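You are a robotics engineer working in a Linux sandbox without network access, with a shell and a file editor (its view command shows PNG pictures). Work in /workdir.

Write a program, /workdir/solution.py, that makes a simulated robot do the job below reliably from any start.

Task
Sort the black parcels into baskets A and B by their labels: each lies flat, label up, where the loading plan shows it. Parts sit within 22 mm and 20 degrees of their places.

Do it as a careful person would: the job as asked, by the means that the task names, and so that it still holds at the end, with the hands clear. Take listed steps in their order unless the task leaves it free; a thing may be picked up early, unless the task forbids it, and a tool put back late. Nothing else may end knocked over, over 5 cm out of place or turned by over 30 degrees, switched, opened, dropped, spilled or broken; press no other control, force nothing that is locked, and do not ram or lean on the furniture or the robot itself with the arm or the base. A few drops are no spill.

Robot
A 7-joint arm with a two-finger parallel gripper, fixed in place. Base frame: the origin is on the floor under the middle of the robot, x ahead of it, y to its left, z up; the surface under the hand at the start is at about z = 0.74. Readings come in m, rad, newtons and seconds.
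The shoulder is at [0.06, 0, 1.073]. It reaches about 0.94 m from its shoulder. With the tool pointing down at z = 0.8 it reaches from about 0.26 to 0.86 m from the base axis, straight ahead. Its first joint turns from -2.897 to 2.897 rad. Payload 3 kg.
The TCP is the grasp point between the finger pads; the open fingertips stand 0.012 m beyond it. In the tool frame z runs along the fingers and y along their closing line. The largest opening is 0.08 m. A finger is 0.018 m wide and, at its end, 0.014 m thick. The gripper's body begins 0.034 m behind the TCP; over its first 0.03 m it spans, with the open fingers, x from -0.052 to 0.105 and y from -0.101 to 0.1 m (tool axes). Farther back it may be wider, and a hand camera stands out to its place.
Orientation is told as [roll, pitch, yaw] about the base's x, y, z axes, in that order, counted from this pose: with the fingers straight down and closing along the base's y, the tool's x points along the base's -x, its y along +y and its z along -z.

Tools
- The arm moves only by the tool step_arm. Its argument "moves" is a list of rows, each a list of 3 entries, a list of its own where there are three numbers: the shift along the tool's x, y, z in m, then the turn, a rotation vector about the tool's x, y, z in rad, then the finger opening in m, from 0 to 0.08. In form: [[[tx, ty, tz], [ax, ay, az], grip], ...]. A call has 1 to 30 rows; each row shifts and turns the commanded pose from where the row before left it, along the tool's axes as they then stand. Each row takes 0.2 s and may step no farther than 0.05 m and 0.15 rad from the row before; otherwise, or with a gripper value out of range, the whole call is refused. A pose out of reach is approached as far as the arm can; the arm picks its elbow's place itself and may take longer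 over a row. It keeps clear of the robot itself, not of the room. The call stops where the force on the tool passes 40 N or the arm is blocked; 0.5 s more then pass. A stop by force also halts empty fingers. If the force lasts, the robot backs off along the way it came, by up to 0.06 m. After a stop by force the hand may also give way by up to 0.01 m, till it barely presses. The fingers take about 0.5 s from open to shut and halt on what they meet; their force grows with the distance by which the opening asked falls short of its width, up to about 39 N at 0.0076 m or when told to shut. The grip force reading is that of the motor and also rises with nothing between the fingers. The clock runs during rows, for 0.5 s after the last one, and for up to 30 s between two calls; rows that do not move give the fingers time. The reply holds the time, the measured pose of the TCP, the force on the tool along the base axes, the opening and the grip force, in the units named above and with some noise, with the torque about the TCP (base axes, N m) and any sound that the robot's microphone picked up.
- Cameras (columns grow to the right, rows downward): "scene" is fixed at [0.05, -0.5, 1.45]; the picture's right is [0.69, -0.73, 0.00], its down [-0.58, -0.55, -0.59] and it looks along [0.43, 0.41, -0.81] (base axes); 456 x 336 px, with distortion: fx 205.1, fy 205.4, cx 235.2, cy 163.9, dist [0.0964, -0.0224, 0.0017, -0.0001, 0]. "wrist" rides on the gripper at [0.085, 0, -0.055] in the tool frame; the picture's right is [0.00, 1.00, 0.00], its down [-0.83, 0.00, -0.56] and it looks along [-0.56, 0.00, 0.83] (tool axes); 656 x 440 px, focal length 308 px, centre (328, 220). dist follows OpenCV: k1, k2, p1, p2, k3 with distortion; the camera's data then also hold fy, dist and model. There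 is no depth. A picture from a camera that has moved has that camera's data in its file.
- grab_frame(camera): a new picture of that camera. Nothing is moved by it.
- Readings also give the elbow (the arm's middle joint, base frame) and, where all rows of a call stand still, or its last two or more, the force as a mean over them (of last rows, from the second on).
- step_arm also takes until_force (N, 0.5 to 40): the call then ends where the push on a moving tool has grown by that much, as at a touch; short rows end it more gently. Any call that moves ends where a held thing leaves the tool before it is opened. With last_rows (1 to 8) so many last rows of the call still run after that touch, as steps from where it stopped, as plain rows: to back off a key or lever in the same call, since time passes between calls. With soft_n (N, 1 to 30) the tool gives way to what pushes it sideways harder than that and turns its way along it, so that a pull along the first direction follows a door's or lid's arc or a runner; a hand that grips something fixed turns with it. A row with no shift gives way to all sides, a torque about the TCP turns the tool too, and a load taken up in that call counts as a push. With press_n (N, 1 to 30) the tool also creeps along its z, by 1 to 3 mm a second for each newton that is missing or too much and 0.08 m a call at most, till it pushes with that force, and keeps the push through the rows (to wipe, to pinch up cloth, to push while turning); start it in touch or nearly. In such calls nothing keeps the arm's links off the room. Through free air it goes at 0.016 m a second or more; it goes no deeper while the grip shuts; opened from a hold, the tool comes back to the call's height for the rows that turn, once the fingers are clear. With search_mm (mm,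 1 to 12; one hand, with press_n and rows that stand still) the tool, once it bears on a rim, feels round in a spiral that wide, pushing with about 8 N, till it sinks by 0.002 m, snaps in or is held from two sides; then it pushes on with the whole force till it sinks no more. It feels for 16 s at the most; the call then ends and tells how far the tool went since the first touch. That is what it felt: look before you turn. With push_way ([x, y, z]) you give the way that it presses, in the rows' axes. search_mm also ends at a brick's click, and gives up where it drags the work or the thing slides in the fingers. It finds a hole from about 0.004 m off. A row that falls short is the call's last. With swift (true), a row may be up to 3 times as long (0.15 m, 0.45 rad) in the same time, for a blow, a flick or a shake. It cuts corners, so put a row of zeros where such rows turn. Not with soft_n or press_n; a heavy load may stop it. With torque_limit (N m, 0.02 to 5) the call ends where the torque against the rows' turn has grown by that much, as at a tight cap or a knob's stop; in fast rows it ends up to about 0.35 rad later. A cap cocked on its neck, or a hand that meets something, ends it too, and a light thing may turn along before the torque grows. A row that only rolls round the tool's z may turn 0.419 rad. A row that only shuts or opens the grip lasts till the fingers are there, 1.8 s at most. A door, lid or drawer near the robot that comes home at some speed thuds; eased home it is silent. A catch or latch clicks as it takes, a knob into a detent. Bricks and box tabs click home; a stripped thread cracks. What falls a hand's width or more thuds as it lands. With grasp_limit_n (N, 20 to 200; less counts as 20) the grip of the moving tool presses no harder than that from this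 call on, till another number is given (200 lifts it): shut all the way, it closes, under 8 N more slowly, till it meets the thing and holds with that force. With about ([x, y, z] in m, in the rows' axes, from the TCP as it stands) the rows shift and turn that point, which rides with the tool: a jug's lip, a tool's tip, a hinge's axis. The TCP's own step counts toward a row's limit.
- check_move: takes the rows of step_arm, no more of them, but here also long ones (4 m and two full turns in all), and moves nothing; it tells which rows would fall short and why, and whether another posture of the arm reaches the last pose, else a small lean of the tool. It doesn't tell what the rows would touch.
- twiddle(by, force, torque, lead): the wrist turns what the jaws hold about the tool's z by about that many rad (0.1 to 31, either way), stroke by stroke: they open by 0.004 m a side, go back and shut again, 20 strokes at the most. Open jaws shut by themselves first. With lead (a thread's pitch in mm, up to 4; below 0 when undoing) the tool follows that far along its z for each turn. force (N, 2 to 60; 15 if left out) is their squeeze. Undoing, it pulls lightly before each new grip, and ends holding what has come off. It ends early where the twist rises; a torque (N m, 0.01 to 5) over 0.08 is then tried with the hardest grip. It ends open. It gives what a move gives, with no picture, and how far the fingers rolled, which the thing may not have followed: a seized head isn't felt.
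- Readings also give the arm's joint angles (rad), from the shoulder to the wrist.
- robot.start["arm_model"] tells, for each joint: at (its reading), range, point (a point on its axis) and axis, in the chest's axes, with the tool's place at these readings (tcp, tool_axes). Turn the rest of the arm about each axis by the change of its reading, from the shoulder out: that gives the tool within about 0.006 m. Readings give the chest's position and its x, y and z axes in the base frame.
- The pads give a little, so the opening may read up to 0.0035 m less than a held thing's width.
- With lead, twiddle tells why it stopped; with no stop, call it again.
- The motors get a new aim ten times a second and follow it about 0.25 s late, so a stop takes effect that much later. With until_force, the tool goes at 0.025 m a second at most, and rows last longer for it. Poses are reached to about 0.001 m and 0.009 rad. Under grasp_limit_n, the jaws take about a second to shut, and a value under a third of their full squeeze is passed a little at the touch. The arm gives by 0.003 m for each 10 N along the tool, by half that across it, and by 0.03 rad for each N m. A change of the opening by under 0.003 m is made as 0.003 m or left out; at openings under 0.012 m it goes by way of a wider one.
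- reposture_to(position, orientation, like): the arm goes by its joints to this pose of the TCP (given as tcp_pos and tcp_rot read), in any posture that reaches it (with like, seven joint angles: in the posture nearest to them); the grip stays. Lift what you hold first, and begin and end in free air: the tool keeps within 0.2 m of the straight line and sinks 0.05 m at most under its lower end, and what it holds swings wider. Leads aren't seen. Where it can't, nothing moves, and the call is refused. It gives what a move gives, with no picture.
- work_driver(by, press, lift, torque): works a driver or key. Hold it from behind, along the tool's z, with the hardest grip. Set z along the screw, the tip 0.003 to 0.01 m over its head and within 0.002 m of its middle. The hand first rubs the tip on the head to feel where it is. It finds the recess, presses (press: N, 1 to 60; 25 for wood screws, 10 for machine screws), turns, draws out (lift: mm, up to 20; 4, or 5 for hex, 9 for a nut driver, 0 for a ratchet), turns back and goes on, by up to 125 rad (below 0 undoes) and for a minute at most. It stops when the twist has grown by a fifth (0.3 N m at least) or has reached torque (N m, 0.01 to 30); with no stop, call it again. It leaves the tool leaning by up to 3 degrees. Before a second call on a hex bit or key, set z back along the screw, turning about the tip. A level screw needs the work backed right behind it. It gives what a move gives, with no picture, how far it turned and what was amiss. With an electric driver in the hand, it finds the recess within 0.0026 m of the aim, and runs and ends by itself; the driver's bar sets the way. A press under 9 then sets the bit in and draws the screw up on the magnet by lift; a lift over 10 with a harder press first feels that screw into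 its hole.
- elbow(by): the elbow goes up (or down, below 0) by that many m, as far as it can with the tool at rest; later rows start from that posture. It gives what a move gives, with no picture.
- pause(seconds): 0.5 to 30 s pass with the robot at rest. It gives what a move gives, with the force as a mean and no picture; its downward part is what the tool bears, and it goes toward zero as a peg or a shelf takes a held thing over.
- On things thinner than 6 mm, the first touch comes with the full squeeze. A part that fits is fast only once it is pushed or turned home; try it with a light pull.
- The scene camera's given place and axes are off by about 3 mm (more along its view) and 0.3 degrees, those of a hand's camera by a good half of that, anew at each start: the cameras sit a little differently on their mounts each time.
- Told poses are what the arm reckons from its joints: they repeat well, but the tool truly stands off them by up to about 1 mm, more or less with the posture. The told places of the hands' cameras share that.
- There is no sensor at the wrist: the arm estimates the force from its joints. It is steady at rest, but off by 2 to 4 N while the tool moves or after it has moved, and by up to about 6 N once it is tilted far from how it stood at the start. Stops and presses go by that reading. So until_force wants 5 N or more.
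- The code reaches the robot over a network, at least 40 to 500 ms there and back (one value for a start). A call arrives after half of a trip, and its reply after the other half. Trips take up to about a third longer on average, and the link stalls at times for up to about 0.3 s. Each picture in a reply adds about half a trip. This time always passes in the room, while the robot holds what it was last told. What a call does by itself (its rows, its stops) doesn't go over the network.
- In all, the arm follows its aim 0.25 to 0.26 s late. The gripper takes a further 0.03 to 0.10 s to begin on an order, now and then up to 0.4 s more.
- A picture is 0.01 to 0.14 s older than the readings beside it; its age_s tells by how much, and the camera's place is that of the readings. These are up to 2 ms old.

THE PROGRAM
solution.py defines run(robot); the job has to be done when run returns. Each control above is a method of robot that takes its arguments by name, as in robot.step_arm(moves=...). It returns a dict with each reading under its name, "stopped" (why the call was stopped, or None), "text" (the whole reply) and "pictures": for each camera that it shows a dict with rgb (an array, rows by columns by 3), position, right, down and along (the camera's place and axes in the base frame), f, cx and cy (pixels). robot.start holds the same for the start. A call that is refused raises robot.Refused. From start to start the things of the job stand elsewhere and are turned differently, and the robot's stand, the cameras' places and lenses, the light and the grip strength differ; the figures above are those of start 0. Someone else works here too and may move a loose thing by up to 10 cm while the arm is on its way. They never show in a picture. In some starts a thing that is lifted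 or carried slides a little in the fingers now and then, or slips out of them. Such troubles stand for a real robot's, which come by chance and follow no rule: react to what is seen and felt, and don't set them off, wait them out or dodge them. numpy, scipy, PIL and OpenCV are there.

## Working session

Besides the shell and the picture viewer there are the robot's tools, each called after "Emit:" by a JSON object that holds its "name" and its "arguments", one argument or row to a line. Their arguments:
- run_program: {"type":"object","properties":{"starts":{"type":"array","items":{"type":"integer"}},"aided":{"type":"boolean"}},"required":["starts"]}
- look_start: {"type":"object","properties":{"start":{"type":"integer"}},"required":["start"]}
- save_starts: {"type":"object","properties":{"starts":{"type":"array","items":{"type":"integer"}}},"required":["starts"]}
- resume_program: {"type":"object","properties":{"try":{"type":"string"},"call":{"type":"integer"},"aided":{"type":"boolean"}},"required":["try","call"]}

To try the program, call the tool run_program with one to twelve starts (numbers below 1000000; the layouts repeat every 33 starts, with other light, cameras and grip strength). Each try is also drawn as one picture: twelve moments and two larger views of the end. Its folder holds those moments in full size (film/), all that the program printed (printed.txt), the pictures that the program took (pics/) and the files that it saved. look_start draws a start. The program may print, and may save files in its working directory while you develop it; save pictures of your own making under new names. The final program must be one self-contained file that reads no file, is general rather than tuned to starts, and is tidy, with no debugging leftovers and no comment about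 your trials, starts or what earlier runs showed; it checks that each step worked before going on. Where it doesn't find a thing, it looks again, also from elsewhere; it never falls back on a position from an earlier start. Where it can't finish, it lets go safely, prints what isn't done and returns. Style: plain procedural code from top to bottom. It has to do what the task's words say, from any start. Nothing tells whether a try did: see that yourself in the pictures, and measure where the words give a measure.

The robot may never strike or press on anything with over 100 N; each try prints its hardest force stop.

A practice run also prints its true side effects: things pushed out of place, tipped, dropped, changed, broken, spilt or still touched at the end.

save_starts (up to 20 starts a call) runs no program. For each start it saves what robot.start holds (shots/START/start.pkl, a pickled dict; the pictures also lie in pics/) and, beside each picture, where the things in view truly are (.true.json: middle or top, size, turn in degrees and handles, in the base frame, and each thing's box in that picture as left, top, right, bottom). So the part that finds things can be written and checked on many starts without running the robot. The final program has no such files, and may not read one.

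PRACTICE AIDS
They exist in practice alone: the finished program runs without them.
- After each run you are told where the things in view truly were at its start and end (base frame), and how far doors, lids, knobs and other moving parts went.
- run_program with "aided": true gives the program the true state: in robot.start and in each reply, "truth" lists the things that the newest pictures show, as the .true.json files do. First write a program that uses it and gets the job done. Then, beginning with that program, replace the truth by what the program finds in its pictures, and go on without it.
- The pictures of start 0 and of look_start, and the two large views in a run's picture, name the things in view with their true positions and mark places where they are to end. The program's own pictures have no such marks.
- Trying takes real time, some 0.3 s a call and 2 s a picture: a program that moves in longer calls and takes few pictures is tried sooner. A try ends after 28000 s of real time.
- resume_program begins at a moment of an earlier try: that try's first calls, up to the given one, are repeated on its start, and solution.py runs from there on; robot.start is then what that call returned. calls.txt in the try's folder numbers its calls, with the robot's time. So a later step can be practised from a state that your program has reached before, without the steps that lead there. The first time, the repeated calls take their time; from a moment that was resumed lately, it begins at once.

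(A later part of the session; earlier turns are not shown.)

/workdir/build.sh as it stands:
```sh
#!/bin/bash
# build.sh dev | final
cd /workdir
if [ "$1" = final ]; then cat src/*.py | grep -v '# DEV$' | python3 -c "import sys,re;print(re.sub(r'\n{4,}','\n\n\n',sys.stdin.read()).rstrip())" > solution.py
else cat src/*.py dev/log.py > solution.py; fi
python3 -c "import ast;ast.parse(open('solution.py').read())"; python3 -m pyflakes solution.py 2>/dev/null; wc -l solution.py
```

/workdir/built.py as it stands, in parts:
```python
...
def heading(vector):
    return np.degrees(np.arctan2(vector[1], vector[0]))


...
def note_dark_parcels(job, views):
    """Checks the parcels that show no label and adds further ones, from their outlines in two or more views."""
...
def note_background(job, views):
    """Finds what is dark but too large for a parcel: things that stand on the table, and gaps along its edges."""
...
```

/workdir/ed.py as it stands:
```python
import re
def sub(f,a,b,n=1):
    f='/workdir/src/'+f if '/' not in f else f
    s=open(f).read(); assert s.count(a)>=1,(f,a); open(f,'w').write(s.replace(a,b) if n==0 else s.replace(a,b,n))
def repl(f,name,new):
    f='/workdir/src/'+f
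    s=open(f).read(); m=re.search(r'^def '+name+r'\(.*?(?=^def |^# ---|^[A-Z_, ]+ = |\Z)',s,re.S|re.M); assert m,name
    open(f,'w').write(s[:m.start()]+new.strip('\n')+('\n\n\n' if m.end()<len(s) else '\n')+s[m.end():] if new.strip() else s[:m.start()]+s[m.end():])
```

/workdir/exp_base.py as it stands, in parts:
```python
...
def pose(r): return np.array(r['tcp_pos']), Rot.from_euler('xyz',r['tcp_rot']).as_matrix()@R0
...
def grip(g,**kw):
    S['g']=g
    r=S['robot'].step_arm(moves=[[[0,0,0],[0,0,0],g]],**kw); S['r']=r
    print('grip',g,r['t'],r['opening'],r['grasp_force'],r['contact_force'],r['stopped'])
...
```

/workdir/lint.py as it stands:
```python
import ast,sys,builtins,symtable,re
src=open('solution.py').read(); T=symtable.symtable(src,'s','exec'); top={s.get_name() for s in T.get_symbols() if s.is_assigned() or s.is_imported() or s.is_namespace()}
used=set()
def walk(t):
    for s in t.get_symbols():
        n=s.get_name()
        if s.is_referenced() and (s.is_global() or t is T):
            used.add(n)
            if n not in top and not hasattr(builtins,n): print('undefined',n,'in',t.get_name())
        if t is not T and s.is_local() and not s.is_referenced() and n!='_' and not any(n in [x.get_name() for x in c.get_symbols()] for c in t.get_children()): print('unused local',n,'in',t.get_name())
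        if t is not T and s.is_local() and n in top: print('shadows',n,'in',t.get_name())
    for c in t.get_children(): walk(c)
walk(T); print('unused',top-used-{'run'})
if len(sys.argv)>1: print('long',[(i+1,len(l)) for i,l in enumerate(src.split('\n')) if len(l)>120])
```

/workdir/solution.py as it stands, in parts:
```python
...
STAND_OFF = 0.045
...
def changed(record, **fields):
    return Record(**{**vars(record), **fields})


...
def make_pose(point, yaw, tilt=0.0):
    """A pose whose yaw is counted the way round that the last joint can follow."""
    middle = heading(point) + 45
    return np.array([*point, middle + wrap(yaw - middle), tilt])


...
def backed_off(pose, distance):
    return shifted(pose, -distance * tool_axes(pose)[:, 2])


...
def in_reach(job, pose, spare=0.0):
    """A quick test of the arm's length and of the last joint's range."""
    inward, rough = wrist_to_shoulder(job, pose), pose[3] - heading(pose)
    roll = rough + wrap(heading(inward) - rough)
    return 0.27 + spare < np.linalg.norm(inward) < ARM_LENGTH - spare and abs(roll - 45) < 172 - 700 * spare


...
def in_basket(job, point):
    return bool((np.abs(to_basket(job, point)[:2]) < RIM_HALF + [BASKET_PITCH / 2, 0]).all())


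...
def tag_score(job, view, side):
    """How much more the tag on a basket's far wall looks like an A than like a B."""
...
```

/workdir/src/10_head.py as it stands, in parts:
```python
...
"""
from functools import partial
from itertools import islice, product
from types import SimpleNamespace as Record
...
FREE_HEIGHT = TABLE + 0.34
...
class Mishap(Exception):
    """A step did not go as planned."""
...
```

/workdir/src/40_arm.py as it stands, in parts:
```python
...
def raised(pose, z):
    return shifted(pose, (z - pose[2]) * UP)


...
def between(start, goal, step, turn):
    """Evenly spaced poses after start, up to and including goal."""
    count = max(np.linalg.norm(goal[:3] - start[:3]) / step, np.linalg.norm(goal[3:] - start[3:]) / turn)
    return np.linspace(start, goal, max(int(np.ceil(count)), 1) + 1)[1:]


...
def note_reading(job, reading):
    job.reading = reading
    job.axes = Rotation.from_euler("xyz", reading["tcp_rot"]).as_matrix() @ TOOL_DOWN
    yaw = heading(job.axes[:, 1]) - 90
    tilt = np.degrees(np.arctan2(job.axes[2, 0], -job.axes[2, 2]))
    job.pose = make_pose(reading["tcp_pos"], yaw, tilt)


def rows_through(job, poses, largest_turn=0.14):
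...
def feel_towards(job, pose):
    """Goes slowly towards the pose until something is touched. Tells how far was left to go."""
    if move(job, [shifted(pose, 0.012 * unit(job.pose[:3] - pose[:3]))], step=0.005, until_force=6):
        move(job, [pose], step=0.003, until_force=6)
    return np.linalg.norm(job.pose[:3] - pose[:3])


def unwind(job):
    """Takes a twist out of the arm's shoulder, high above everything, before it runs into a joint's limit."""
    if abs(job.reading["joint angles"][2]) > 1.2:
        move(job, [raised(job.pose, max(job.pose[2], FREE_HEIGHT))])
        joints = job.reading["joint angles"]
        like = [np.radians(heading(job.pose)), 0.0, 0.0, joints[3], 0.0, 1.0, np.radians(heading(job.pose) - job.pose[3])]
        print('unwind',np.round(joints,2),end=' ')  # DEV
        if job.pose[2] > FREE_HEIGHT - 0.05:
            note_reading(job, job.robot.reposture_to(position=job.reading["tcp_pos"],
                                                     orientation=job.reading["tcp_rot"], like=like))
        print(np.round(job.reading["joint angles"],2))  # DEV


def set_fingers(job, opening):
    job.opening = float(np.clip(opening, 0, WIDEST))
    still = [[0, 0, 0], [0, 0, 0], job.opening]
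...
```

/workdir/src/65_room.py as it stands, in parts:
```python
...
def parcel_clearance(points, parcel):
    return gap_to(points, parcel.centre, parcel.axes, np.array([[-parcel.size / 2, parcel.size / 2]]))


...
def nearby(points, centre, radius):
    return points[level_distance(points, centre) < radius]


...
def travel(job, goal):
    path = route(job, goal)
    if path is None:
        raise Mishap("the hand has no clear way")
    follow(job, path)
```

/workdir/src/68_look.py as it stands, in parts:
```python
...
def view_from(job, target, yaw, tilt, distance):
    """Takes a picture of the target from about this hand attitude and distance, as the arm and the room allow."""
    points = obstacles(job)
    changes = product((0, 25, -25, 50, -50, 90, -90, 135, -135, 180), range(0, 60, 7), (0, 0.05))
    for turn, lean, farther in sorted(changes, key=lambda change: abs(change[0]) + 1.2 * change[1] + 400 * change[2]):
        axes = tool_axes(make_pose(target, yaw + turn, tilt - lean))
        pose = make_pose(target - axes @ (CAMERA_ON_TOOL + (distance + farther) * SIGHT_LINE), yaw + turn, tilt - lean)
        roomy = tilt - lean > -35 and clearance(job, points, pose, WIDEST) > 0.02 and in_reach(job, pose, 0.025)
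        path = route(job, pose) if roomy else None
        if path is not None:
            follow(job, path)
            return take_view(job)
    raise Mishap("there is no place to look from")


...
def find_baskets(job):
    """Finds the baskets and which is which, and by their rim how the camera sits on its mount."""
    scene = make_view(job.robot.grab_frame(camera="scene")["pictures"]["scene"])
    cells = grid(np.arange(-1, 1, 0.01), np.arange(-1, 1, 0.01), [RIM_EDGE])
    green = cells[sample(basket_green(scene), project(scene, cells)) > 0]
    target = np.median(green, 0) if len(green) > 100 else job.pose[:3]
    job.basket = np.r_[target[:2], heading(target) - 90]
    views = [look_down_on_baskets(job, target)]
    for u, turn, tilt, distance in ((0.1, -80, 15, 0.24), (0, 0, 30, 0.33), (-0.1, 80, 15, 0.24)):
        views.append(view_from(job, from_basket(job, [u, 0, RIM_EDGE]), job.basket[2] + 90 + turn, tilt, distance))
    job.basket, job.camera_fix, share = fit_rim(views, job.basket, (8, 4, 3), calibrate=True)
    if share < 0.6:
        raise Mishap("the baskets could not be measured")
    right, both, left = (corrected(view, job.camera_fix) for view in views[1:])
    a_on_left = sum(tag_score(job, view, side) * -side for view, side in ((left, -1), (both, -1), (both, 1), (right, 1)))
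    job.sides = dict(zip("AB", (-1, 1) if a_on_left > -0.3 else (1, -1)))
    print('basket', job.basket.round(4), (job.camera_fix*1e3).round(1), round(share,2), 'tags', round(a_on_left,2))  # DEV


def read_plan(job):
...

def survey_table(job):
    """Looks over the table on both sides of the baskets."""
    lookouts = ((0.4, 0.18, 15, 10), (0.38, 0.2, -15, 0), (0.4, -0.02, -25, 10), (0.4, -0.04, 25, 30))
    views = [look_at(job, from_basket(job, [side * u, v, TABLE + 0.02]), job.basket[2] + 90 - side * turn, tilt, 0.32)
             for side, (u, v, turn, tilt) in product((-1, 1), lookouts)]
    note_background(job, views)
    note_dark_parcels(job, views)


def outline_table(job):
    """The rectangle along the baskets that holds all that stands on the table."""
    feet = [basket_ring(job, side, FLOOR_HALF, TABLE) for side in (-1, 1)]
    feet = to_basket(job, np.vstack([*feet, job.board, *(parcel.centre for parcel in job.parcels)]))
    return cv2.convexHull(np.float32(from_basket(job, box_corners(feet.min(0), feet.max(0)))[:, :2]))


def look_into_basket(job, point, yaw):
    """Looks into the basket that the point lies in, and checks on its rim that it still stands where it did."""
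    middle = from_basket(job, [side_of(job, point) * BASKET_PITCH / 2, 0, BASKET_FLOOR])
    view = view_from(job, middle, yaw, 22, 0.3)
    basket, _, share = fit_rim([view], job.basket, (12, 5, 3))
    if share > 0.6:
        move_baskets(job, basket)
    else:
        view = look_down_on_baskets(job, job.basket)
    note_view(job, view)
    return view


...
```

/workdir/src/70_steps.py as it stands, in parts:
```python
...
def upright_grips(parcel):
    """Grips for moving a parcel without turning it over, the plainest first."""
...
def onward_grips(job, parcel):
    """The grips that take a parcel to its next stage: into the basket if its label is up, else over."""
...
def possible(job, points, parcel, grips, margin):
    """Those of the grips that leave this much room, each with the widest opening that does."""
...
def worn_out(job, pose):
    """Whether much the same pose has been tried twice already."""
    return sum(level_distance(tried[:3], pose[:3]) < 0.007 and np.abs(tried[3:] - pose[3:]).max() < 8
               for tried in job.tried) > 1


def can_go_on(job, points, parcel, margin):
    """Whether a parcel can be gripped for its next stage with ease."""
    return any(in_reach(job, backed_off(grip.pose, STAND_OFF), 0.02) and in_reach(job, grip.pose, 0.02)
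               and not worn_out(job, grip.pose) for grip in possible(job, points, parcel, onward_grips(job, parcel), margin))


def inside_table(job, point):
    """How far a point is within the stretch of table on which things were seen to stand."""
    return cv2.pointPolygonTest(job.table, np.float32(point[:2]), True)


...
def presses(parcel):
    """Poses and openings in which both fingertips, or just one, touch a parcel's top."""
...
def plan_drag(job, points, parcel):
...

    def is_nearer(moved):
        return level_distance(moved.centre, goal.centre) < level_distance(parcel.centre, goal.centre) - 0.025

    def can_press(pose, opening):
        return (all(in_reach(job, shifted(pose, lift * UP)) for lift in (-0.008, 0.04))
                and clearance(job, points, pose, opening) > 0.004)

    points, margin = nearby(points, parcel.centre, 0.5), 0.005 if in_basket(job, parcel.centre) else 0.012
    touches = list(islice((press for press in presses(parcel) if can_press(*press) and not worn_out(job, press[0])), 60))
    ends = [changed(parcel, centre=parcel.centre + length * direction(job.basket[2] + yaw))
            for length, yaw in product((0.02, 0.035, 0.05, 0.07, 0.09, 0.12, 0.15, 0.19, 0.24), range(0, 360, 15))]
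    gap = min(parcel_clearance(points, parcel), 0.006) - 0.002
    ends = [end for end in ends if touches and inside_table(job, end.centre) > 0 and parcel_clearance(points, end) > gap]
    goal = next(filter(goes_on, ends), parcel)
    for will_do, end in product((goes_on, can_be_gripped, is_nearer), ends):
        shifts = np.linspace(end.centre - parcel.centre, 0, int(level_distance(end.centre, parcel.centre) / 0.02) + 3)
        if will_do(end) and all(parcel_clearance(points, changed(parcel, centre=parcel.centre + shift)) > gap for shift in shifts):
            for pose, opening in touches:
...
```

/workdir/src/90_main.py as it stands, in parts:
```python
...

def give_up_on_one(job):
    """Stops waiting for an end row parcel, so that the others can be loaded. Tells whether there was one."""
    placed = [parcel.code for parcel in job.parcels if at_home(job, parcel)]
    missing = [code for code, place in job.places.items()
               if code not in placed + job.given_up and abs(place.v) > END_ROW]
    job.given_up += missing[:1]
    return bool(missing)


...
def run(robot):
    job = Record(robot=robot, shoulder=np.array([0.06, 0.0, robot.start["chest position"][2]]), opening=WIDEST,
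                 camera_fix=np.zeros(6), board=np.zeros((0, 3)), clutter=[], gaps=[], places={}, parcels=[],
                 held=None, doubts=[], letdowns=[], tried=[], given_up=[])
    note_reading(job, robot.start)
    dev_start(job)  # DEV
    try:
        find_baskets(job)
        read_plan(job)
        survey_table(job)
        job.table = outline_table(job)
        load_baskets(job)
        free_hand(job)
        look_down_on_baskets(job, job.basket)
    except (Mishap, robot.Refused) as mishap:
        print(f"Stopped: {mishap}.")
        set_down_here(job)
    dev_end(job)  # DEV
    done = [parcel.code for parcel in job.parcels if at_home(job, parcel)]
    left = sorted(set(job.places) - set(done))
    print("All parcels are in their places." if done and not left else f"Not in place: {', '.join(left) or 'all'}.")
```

View /workdir/v/a.png

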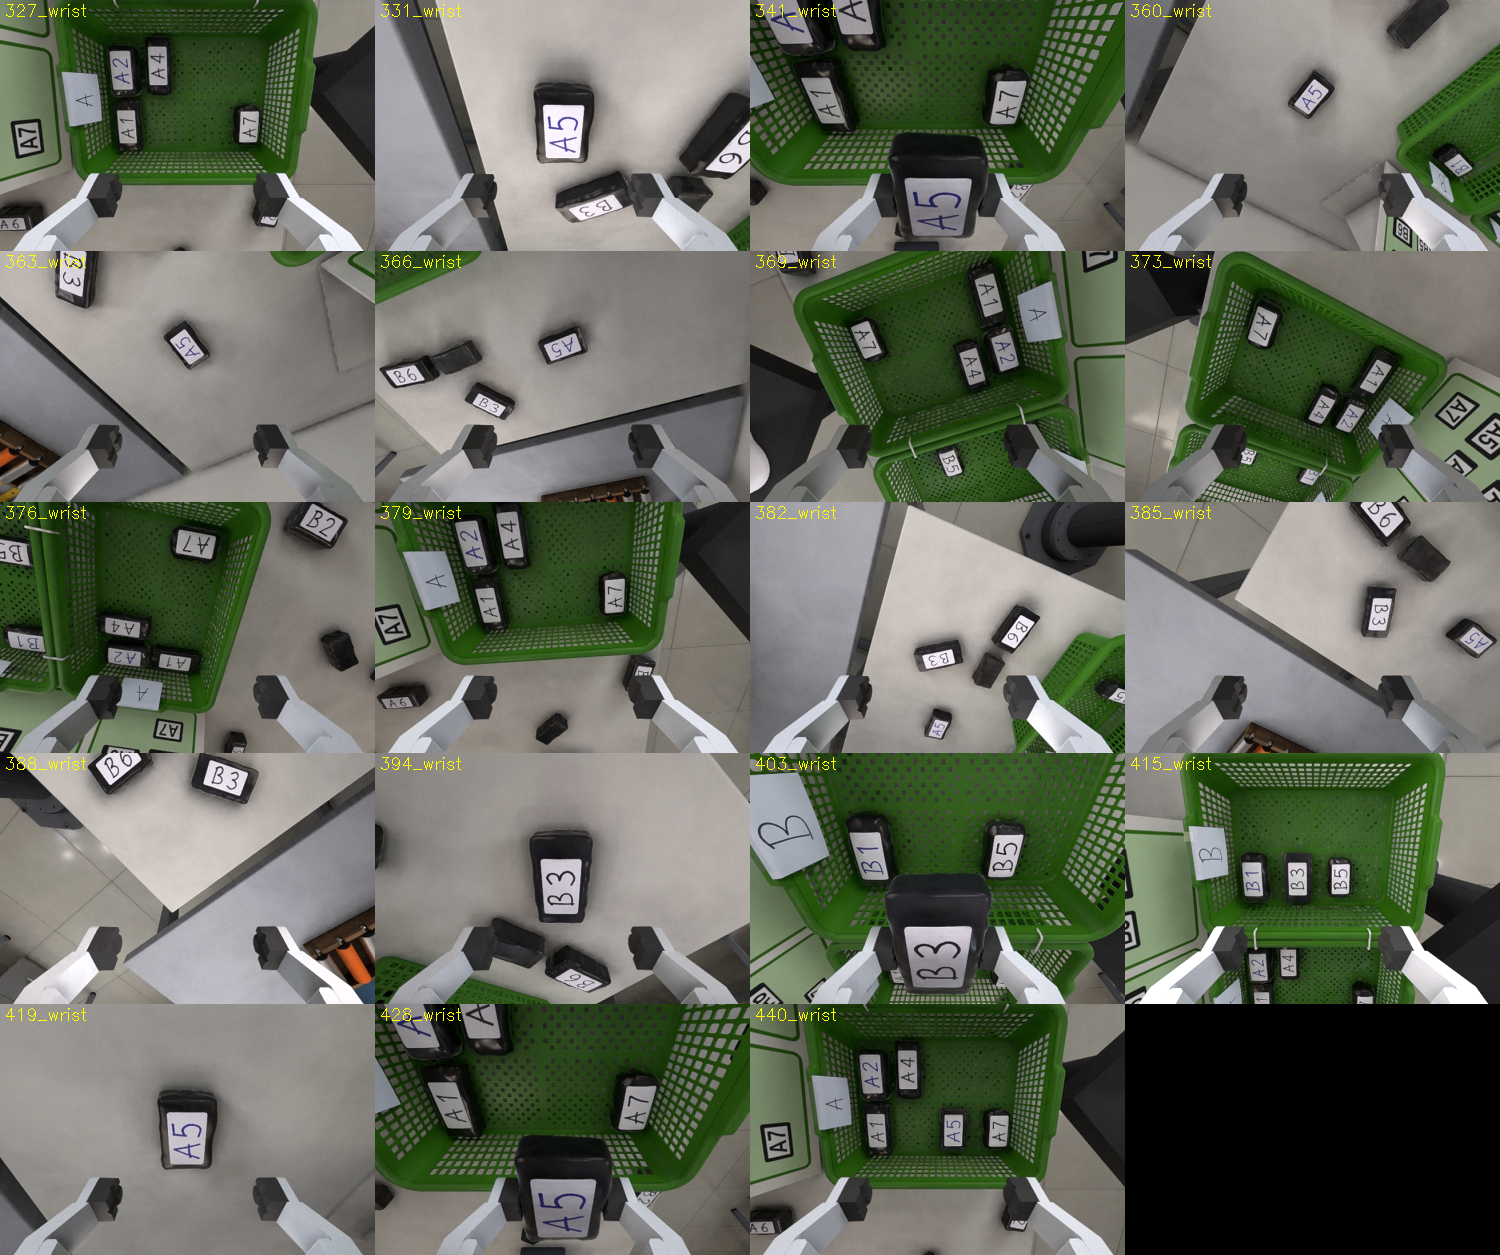

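```bash
cd /workdir && cat > /tmp/e2.py <<'EOF'
import sys; sys.path.insert(0,'/workdir')
from ed import *
sub('10_head.py','from functools import partial\n','from contextlib import suppress\nfrom functools import partial\n')
repl('40_arm.py','move','''
def distance_to(job, pose):
    return np.linalg.norm(job.pose[:3] - pose[:3])


def move(job, path, step=0.04, **limits):
    """Goes through the poses in straight lines, resting at each. Tells whether nothing stopped it."""
    poses = []
    for start, goal in zip([job.pose, *path], path):
        poses += [*between(start, goal, step, 7), goal]
    rows = rows_through(job, poses)
    for first in range(0, len(rows), 30):
        note_reading(job, job.robot.step_arm(moves=rows[first:first + 30], **limits))
        if job.reading["stopped"]:
            return False
    return True


def follow(job, path, step=0.04, slack=0.005):
    """Moves along a path and checks that the hand has arrived."""
    if not move(job, path, step) or distance_to(job, path[-1]) > slack:
        raise Mishap(f"a move ended early ({job.reading['stopped'] or 'short of its goal'})")
''')
sub('40_arm.py','''        move(job, [pose], step=0.003, until_force=6)
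    return np.linalg.norm(job.pose[:3] - pose[:3])''','''        move(job, [pose], step=0.003, until_force=6)
    return distance_to(job, pose)''')
repl('40_arm.py','unwind','''
def unwind(job):
    """Takes a twist out of the arm's shoulder, high above everything, before it runs into a joint's limit."""
    if abs(job.reading["joint angles"][2]) < 1.2:
        return
    move(job, [raised(job.pose, max(job.pose[2], FREE_HEIGHT))])
    bearing, roll = np.radians([heading(job.pose), heading(job.pose) - job.pose[3]]).tolist()
    like = [bearing, 0.0, 0.0, job.reading["joint angles"][3], 0.0, 1.0, roll]
    print('unwind',np.round(job.reading["joint angles"],2),end=' ')  # DEV
    if job.pose[2] > FREE_HEIGHT - 0.05:
        with suppress(job.robot.Refused):
            note_reading(job, job.robot.reposture_to(position=job.reading["tcp_pos"],
                                                     orientation=job.reading["tcp_rot"], like=like))
    print(np.round(job.reading["joint angles"],2))  # DEV
''')
repl('65_room.py','follow','''
def follow_route(job, path):
    """A long way may end a little off, so its last leg starts from a new reading."""
    follow(job, path[:-1], slack=0.015)
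    if distance_to(job, path[-2]) > .003: print('   drift', round(distance_to(job, path[-2])*1e3,1))  # DEV
    if distance_to(job, path[-1]) > 0.002:
        follow(job, path[-1:])
''')
sub('65_room.py','''        raise Mishap("the hand has no clear way")
    follow(job, path)''','''        raise Mishap("the hand has no clear way")
    follow_route(job, path)''')
sub('68_look.py','            follow(job, path)\n','            follow_route(job, path)\n')
sub('80_act.py','        follow(job, path)\n','        follow_route(job, path)\n')
sub('68_look.py','''    job.basket = np.r_[target[:2], heading(target) - 90]
''','''    job.basket, job.camera_fix = np.r_[target[:2], heading(target) - 90], np.zeros(6)
''')
sub('68_look.py','''    note_background(job, views)
    note_dark_parcels(job, views)
''','''    note_background(job, views)
    note_dark_parcels(job, views)
    job.table = outline_table(job)
''')
s=open('/workdir/src/68_look.py').read()
i=s.index('def survey_table'); j=s.index('def outline_table'); k=s.index('def look_into_basket')
open('/workdir/src/68_look.py','w').write(s[:i]+s[j:k]+s[i:j]+s[k:])
sub('90_main.py','def give_up_on_one(job):','''def persist(job, stage):
    """Does a stage of the preparation, and again from higher up if it goes wrong."""
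    for _ in range(2):
        try:
            return stage(job)
        except Mishap as mishap:
            print(f"Trying again: {mishap}.")
            move(job, [raised(job.pose, max(job.pose[2], FREE_HEIGHT))])
            unwind(job)
    return stage(job)


def give_up_on_one(job):''')
sub('90_main.py','''        find_baskets(job)
        read_plan(job)
        survey_table(job)
        job.table = outline_table(job)
''','''        persist(job, find_baskets)
        persist(job, read_plan)
        persist(job, survey_table)
''')
sub('90_main.py','''                 camera_fix=np.zeros(6), board=np.zeros((0, 3)), clutter=[], gaps=[], places={}, parcels=[],
                 held=None, doubts=[], letdowns=[], tried=[], given_up=[])''','''                 basket=None, sides=None, camera_fix=None, board=np.zeros((0, 3)), places={}, table=None,
                 clutter=[], gaps=[], parcels=[], held=None, doubts=[], letdowns=[], tried=[], given_up=[])''')
EOF
python3 /tmp/e2.py && ./build.sh final && awk 'length>120{print FILENAME":"FNR": "length": "$0}' src/*.py | grep -v "# DEV"; grep -n "follow(" src/*.py
```

```text
1828 solution.py
src/65_room.py:49: 122:     """Balls that hold the wrist, in the tool's axes. The more the tool is in line with the arm, the more it may swing."""
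src/68_look.py:70: 121:     a_on_left = sum(tag_score(job, view, side) * -side for view, side in ((left, -1), (both, -1), (both, 1), (right, 1)))
src/70_steps.py:43: 121:     for tilt, shift, axis, side in product((0, 18, -18, 35, -30, 48), (0, -0.01, 0.01, -0.02, 0.02), (1, 2, 0), (1, -1)):
src/70_steps.py:58: 127:             yield Record(pose=make_pose(point, heading(tilt * parcel.axes[:, 2]), tilt), turn=-90 * np.sign(tilt), width=width)
src/70_steps.py:110: 125:                and not worn_out(job, grip.pose) for grip in possible(job, points, parcel, onward_grips(job, parcel), margin))
src/70_steps.py:206: 122:         return any(in_reach(job, grip.pose, 0.015) for grip in possible(job, points, moved, upright_grips(moved), margin))
src/70_steps.py:216: 121:     touches = list(islice((press for press in presses(parcel) if can_press(*press) and not worn_out(job, press[0])), 60))
src/70_steps.py:220: 121:     ends = [end for end in ends if touches and inside_table(job, end.centre) > 0 and parcel_clearance(points, end) > gap]
src/70_steps.py:224: 131:         if will_do(end) and all(parcel_clearance(points, changed(parcel, centre=parcel.centre + shift)) > gap for shift in shifts):
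src/40_arm.py:68:def arm_can_follow(job, path):
src/40_arm.py:95:def follow(job, path, step=0.04, slack=0.005):
src/65_room.py:102:                and arm_can_follow(job, [*way_out, *across, goal])):
src/65_room.py:109:    follow(job, path[:-1], slack=0.015)
src/65_room.py:112:        follow(job, path[-1:])
src/70_steps.py:273:    return arm_can_follow(job, [way_in(pose)[index] for pose in poses for index in (3, 2, 0, 4)])
src/80_act.py:85:    follow(job, way_in(job.pose)[2:4], 0.015)
src/80_act.py:149:    follow(job, [start, shifted(start, shift)], 0.008)
src/80_act.py:150:    follow(job, [raised(job.pose, job.pose[2] + 0.04)])
src/80_act.py:164:        follow(job, [end], 0.005)
src/80_act.py:166:    follow(job, [shifted(end, back), raised(shifted(end, back), BASKET_TOP + 0.005)], 0.02)
```

```bash
cd /workdir && cat > /tmp/e3.py <<'EOF'
import sys; sys.path.insert(0,'/workdir')
from ed import *
sub('65_room.py','''"""Balls that hold the wrist, in the tool's axes. The more the tool is in line with the arm, the more it may swing."""''',
 '''"""Balls that hold the wrist, in the tool's axes. The more the tool is in line with the arm, the wider it swings."""''')
sub('68_look.py','''    a_on_left = sum(tag_score(job, view, side) * -side for view, side in ((left, -1), (both, -1), (both, 1), (right, 1)))
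''','''    tags = (left, -1), (both, -1), (both, 1), (right, 1)
    a_on_left = sum(tag_score(job, view, side) * -side for view, side in tags)
''')
sub('70_steps.py','''    for tilt, shift, axis, side in product((0, 18, -18, 35, -30, 48), (0, -0.01, 0.01, -0.02, 0.02), (1, 2, 0), (1, -1)):
''','''    tilts, shifts = (0, 18, -18, 35, -30, 48), (0, -0.01, 0.01, -0.02, 0.02)
    for tilt, shift, axis, side in product(tilts, shifts, (1, 2, 0), (1, -1)):
''')
sub('70_steps.py','''            yield Record(pose=make_pose(point, heading(tilt * parcel.axes[:, 2]), tilt), turn=-90 * np.sign(tilt), width=width)
''','''            yield Record(pose=make_pose(point, heading(tilt * parcel.axes[:, 2]), tilt), turn=-90 * np.sign(tilt),
                         width=width)
''')
sub('70_steps.py','''    return any(in_reach(job, backed_off(grip.pose, STAND_OFF), 0.02) and in_reach(job, grip.pose, 0.02)
               and not worn_out(job, grip.pose) for grip in possible(job, points, parcel, onward_grips(job, parcel), margin))
''','''    grips = possible(job, points, parcel, onward_grips(job, parcel), margin)
    return any(in_reach(job, backed_off(grip.pose, STAND_OFF), 0.02) and in_reach(job, grip.pose, 0.02)
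               and not worn_out(job, grip.pose) for grip in grips)
''')
sub('70_steps.py','''        return any(in_reach(job, grip.pose, 0.015) for grip in possible(job, points, moved, upright_grips(moved), margin))
''','''        grips = possible(job, points, moved, upright_grips(moved), margin)
        return any(in_reach(job, grip.pose, 0.015) for grip in grips)
''')
sub('70_steps.py','''    points, margin = nearby(points, parcel.centre, 0.5), 0.005 if in_basket(job, parcel.centre) else 0.012
    touches = list(islice((press for press in presses(parcel) if can_press(*press) and not worn_out(job, press[0])), 60))
''','''    def can_lie_at(centre):
        return parcel_clearance(points, changed(parcel, centre=centre)) > gap

    points, margin = nearby(points, parcel.centre, 0.5), 0.005 if in_basket(job, parcel.centre) else 0.012
    touches = (press for press in presses(parcel) if can_press(*press) and not worn_out(job, press[0]))
    touches = list(islice(touches, 60))
''')
sub('70_steps.py','''inside_table(job, end.centre) > 0 and parcel_clearance(points, end) > gap]''','''inside_table(job, end.centre) > 0 and can_lie_at(end.centre)]''')
sub('70_steps.py','''all(parcel_clearance(points, changed(parcel, centre=parcel.centre + shift)) > gap for shift in shifts):''','''all(can_lie_at(parcel.centre + shift) for shift in shifts):''')
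EOF
python3 /tmp/e3.py && ./build.sh final && awk 'length>120{print FILENAME":"FNR": "length": "$0}' solution.py; python3 lint.py x 2>&1 | grep -v "unused local" | head -20; grep -n -i "dev\|debug\|trial\|start [0-9]\|open(\|pickle" solution.py; grep -n -B3 -A3 "^# -----" solution.py | head -120; sed -n '/^def plan_drag/,/^def push_aim/p' solution.py
```

```text
1837 solution.py
shadows letter in score_codes
shadows digit in score_codes
unused set()
long []
72-    """A closer look has shown that a step has to be planned anew."""
73-
74-
75:# ---------------------------------------------------------------- geometry
76-
77-def wrap(angle, period=360):
78-    return (angle + period / 2) % period - period / 2
--
135-    return Record(**{**vars(record), **fields})
136-
137-
138:# ---------------------------------------------------------------- pictures
139-
140-def make_view(picture):
141-    """A picture with its camera. Blocked marks what the hand covers, hidden where no parcel can show."""
--
256-    return cv2.warpPerspective(image, cv2.getPerspectiveTransform(np.float32(quad), frame), (width, height))
257-
258-
259:# ---------------------------------------------------------------- reading
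260-
261-def glyph_shape(ink):
262-    """Stroke directions of one character over a coarse grid, whatever its place, size and slant."""
--
368-    return {code: quad for code, (_, quad) in labels.items()}
369-
370-
371:# ---------------------------------------------------------------- moving the arm
372-# A pose is [x, y, z, yaw, tilt]. At tilt 0 the fingers point down and close across
373-# direction(yaw), with the camera behind them. A positive tilt raises the camera.
374-
--
493-    note_reading(job, job.robot.step_arm(moves=[still], grasp_limit_n=GRIP_FORCE))
494-
495-
496:# ---------------------------------------------------------------- the baskets
497-
498-def from_basket(job, points):
499-    """Base frame points for points given as u, v and height."""
--
600-    return scores["A"] - scores["B"]
601-
602-
603:# ---------------------------------------------------------------- the plan
604-
605-def label_axes(corners):
606-    """A label's reading direction, its upward direction and its normal as columns, and its size."""
--
675-    return places, origin + box_corners([left, (TABLE - origin[2]) / axes[2, 1]], [right, top]) @ axes[:, :2].T
676-
677-
678:# ---------------------------------------------------------------- seeing parcels
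679-# A parcel's axes are its length, its width and the way its label faces. Its code is
680-# None until the label has been read.
681-
--
960-    for view in views:
961-        hide_fixtures(job, view)
962-
963:# ---------------------------------------------------------------- keeping clear
964-# Obstacles are clouds of points. The hand is a set of boxes along the tool's axes.
965-
966-def parcel_points(parcel):
--
1079-    follow_route(job, path)
1080-
1081-
1082:# ---------------------------------------------------------------- looking about
1083-
1084-def take_view(job):
1085-    view = corrected(make_view(job.robot.grab_frame(camera="wrist")["pictures"]["wrist"]), job.camera_fix)
--
1240-        inspect(job, point)
1241-
1242-
1243:# ---------------------------------------------------------------- planning a step
1244-# A grip is a pose, the width to grip, the opening to come with and the tilt to turn by.
1245-
1246-def misplacement(job, parcel):
--
1558-            or first_step(job, [plan_stow, plan_turn], due)
1559-            or make_room(job, due, [parcel for parcel in parcels if not is_due(job, parcel)]))
1560-
1561:# ---------------------------------------------------------------- doing a step
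1562-
1563-def close_in(job, parcel, pose):
1564-    """Checks a parcel from close by. Gives it as seen, and the pose moved along with it."""
--
1759-        job.doubts.append(job.pose[:3])
1760-    set_fingers(job, WIDEST)
1761-
1762:# ---------------------------------------------------------------- the job
1763-
1764-def persist(job, stage):
1765-    """Does a stage of the preparation, and again from higher up if it goes wrong."""
def plan_drag(job, points, parcel):
    """Drags a parcel by its top: at best to where it can go on, else to where it can be gripped, else nearer."""
    def goes_on(moved):
        return can_go_on(job, points, moved, margin)

    def can_be_gripped(moved):
        grips = possible(job, points, moved, upright_grips(moved), margin)
        return any(in_reach(job, grip.pose, 0.015) for grip in grips)

    def is_nearer(moved):
        return level_distance(moved.centre, goal.centre) < level_distance(parcel.centre, goal.centre) - 0.025

    def can_press(pose, opening):
        return (all(in_reach(job, shifted(pose, lift * UP)) for lift in (-0.008, 0.04))
                and clearance(job, points, pose, opening) > 0.004)

    def can_lie_at(centre):
        return parcel_clearance(points, changed(parcel, centre=centre)) > gap

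    points, margin = nearby(points, parcel.centre, 0.5), 0.005 if in_basket(job, parcel.centre) else 0.012
    touches = (press for press in presses(parcel) if can_press(*press) and not worn_out(job, press[0]))
    touches = list(islice(touches, 60))
    ends = [changed(parcel, centre=parcel.centre + length * direction(job.basket[2] + yaw))
            for length, yaw in product((0.02, 0.035, 0.05, 0.07, 0.09, 0.12, 0.15, 0.19, 0.24), range(0, 360, 15))]
    gap = min(parcel_clearance(points, parcel), 0.006) - 0.002
    ends = [end for end in ends if touches and inside_table(job, end.centre) > 0 and can_lie_at(end.centre)]
    goal = next(filter(goes_on, ends), parcel)
    for will_do, end in product((goes_on, can_be_gripped, is_nearer), ends):
        shifts = np.linspace(end.centre - parcel.centre, 0, int(level_distance(end.centre, parcel.centre) / 0.02) + 3)
        if will_do(end) and all(can_lie_at(parcel.centre + shift) for shift in shifts):
            for pose, opening in touches:
                if all(can_press(shifted(pose, shift), opening) for shift in shifts):
                    yield Record(action=drag, parcel=parcel, opening=opening, poses=[pose, shifted(pose, shifts[0])])
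                    break


def push_aim(job, parcel):
```

```bash
cd /workdir && for f in 60_parcels 70_steps 80_act; do echo >> src/$f.py; done; ./build.sh final && grep -n -B3 "^# -----" solution.py | grep -c "^[0-9]*-$"; grep -c "^# -----" solution.py; rm -rf src_bak4; cp -r src src_bak4; ./build.sh dev
```

```text
1840 solution.py
24
12
1893 solution.py
```

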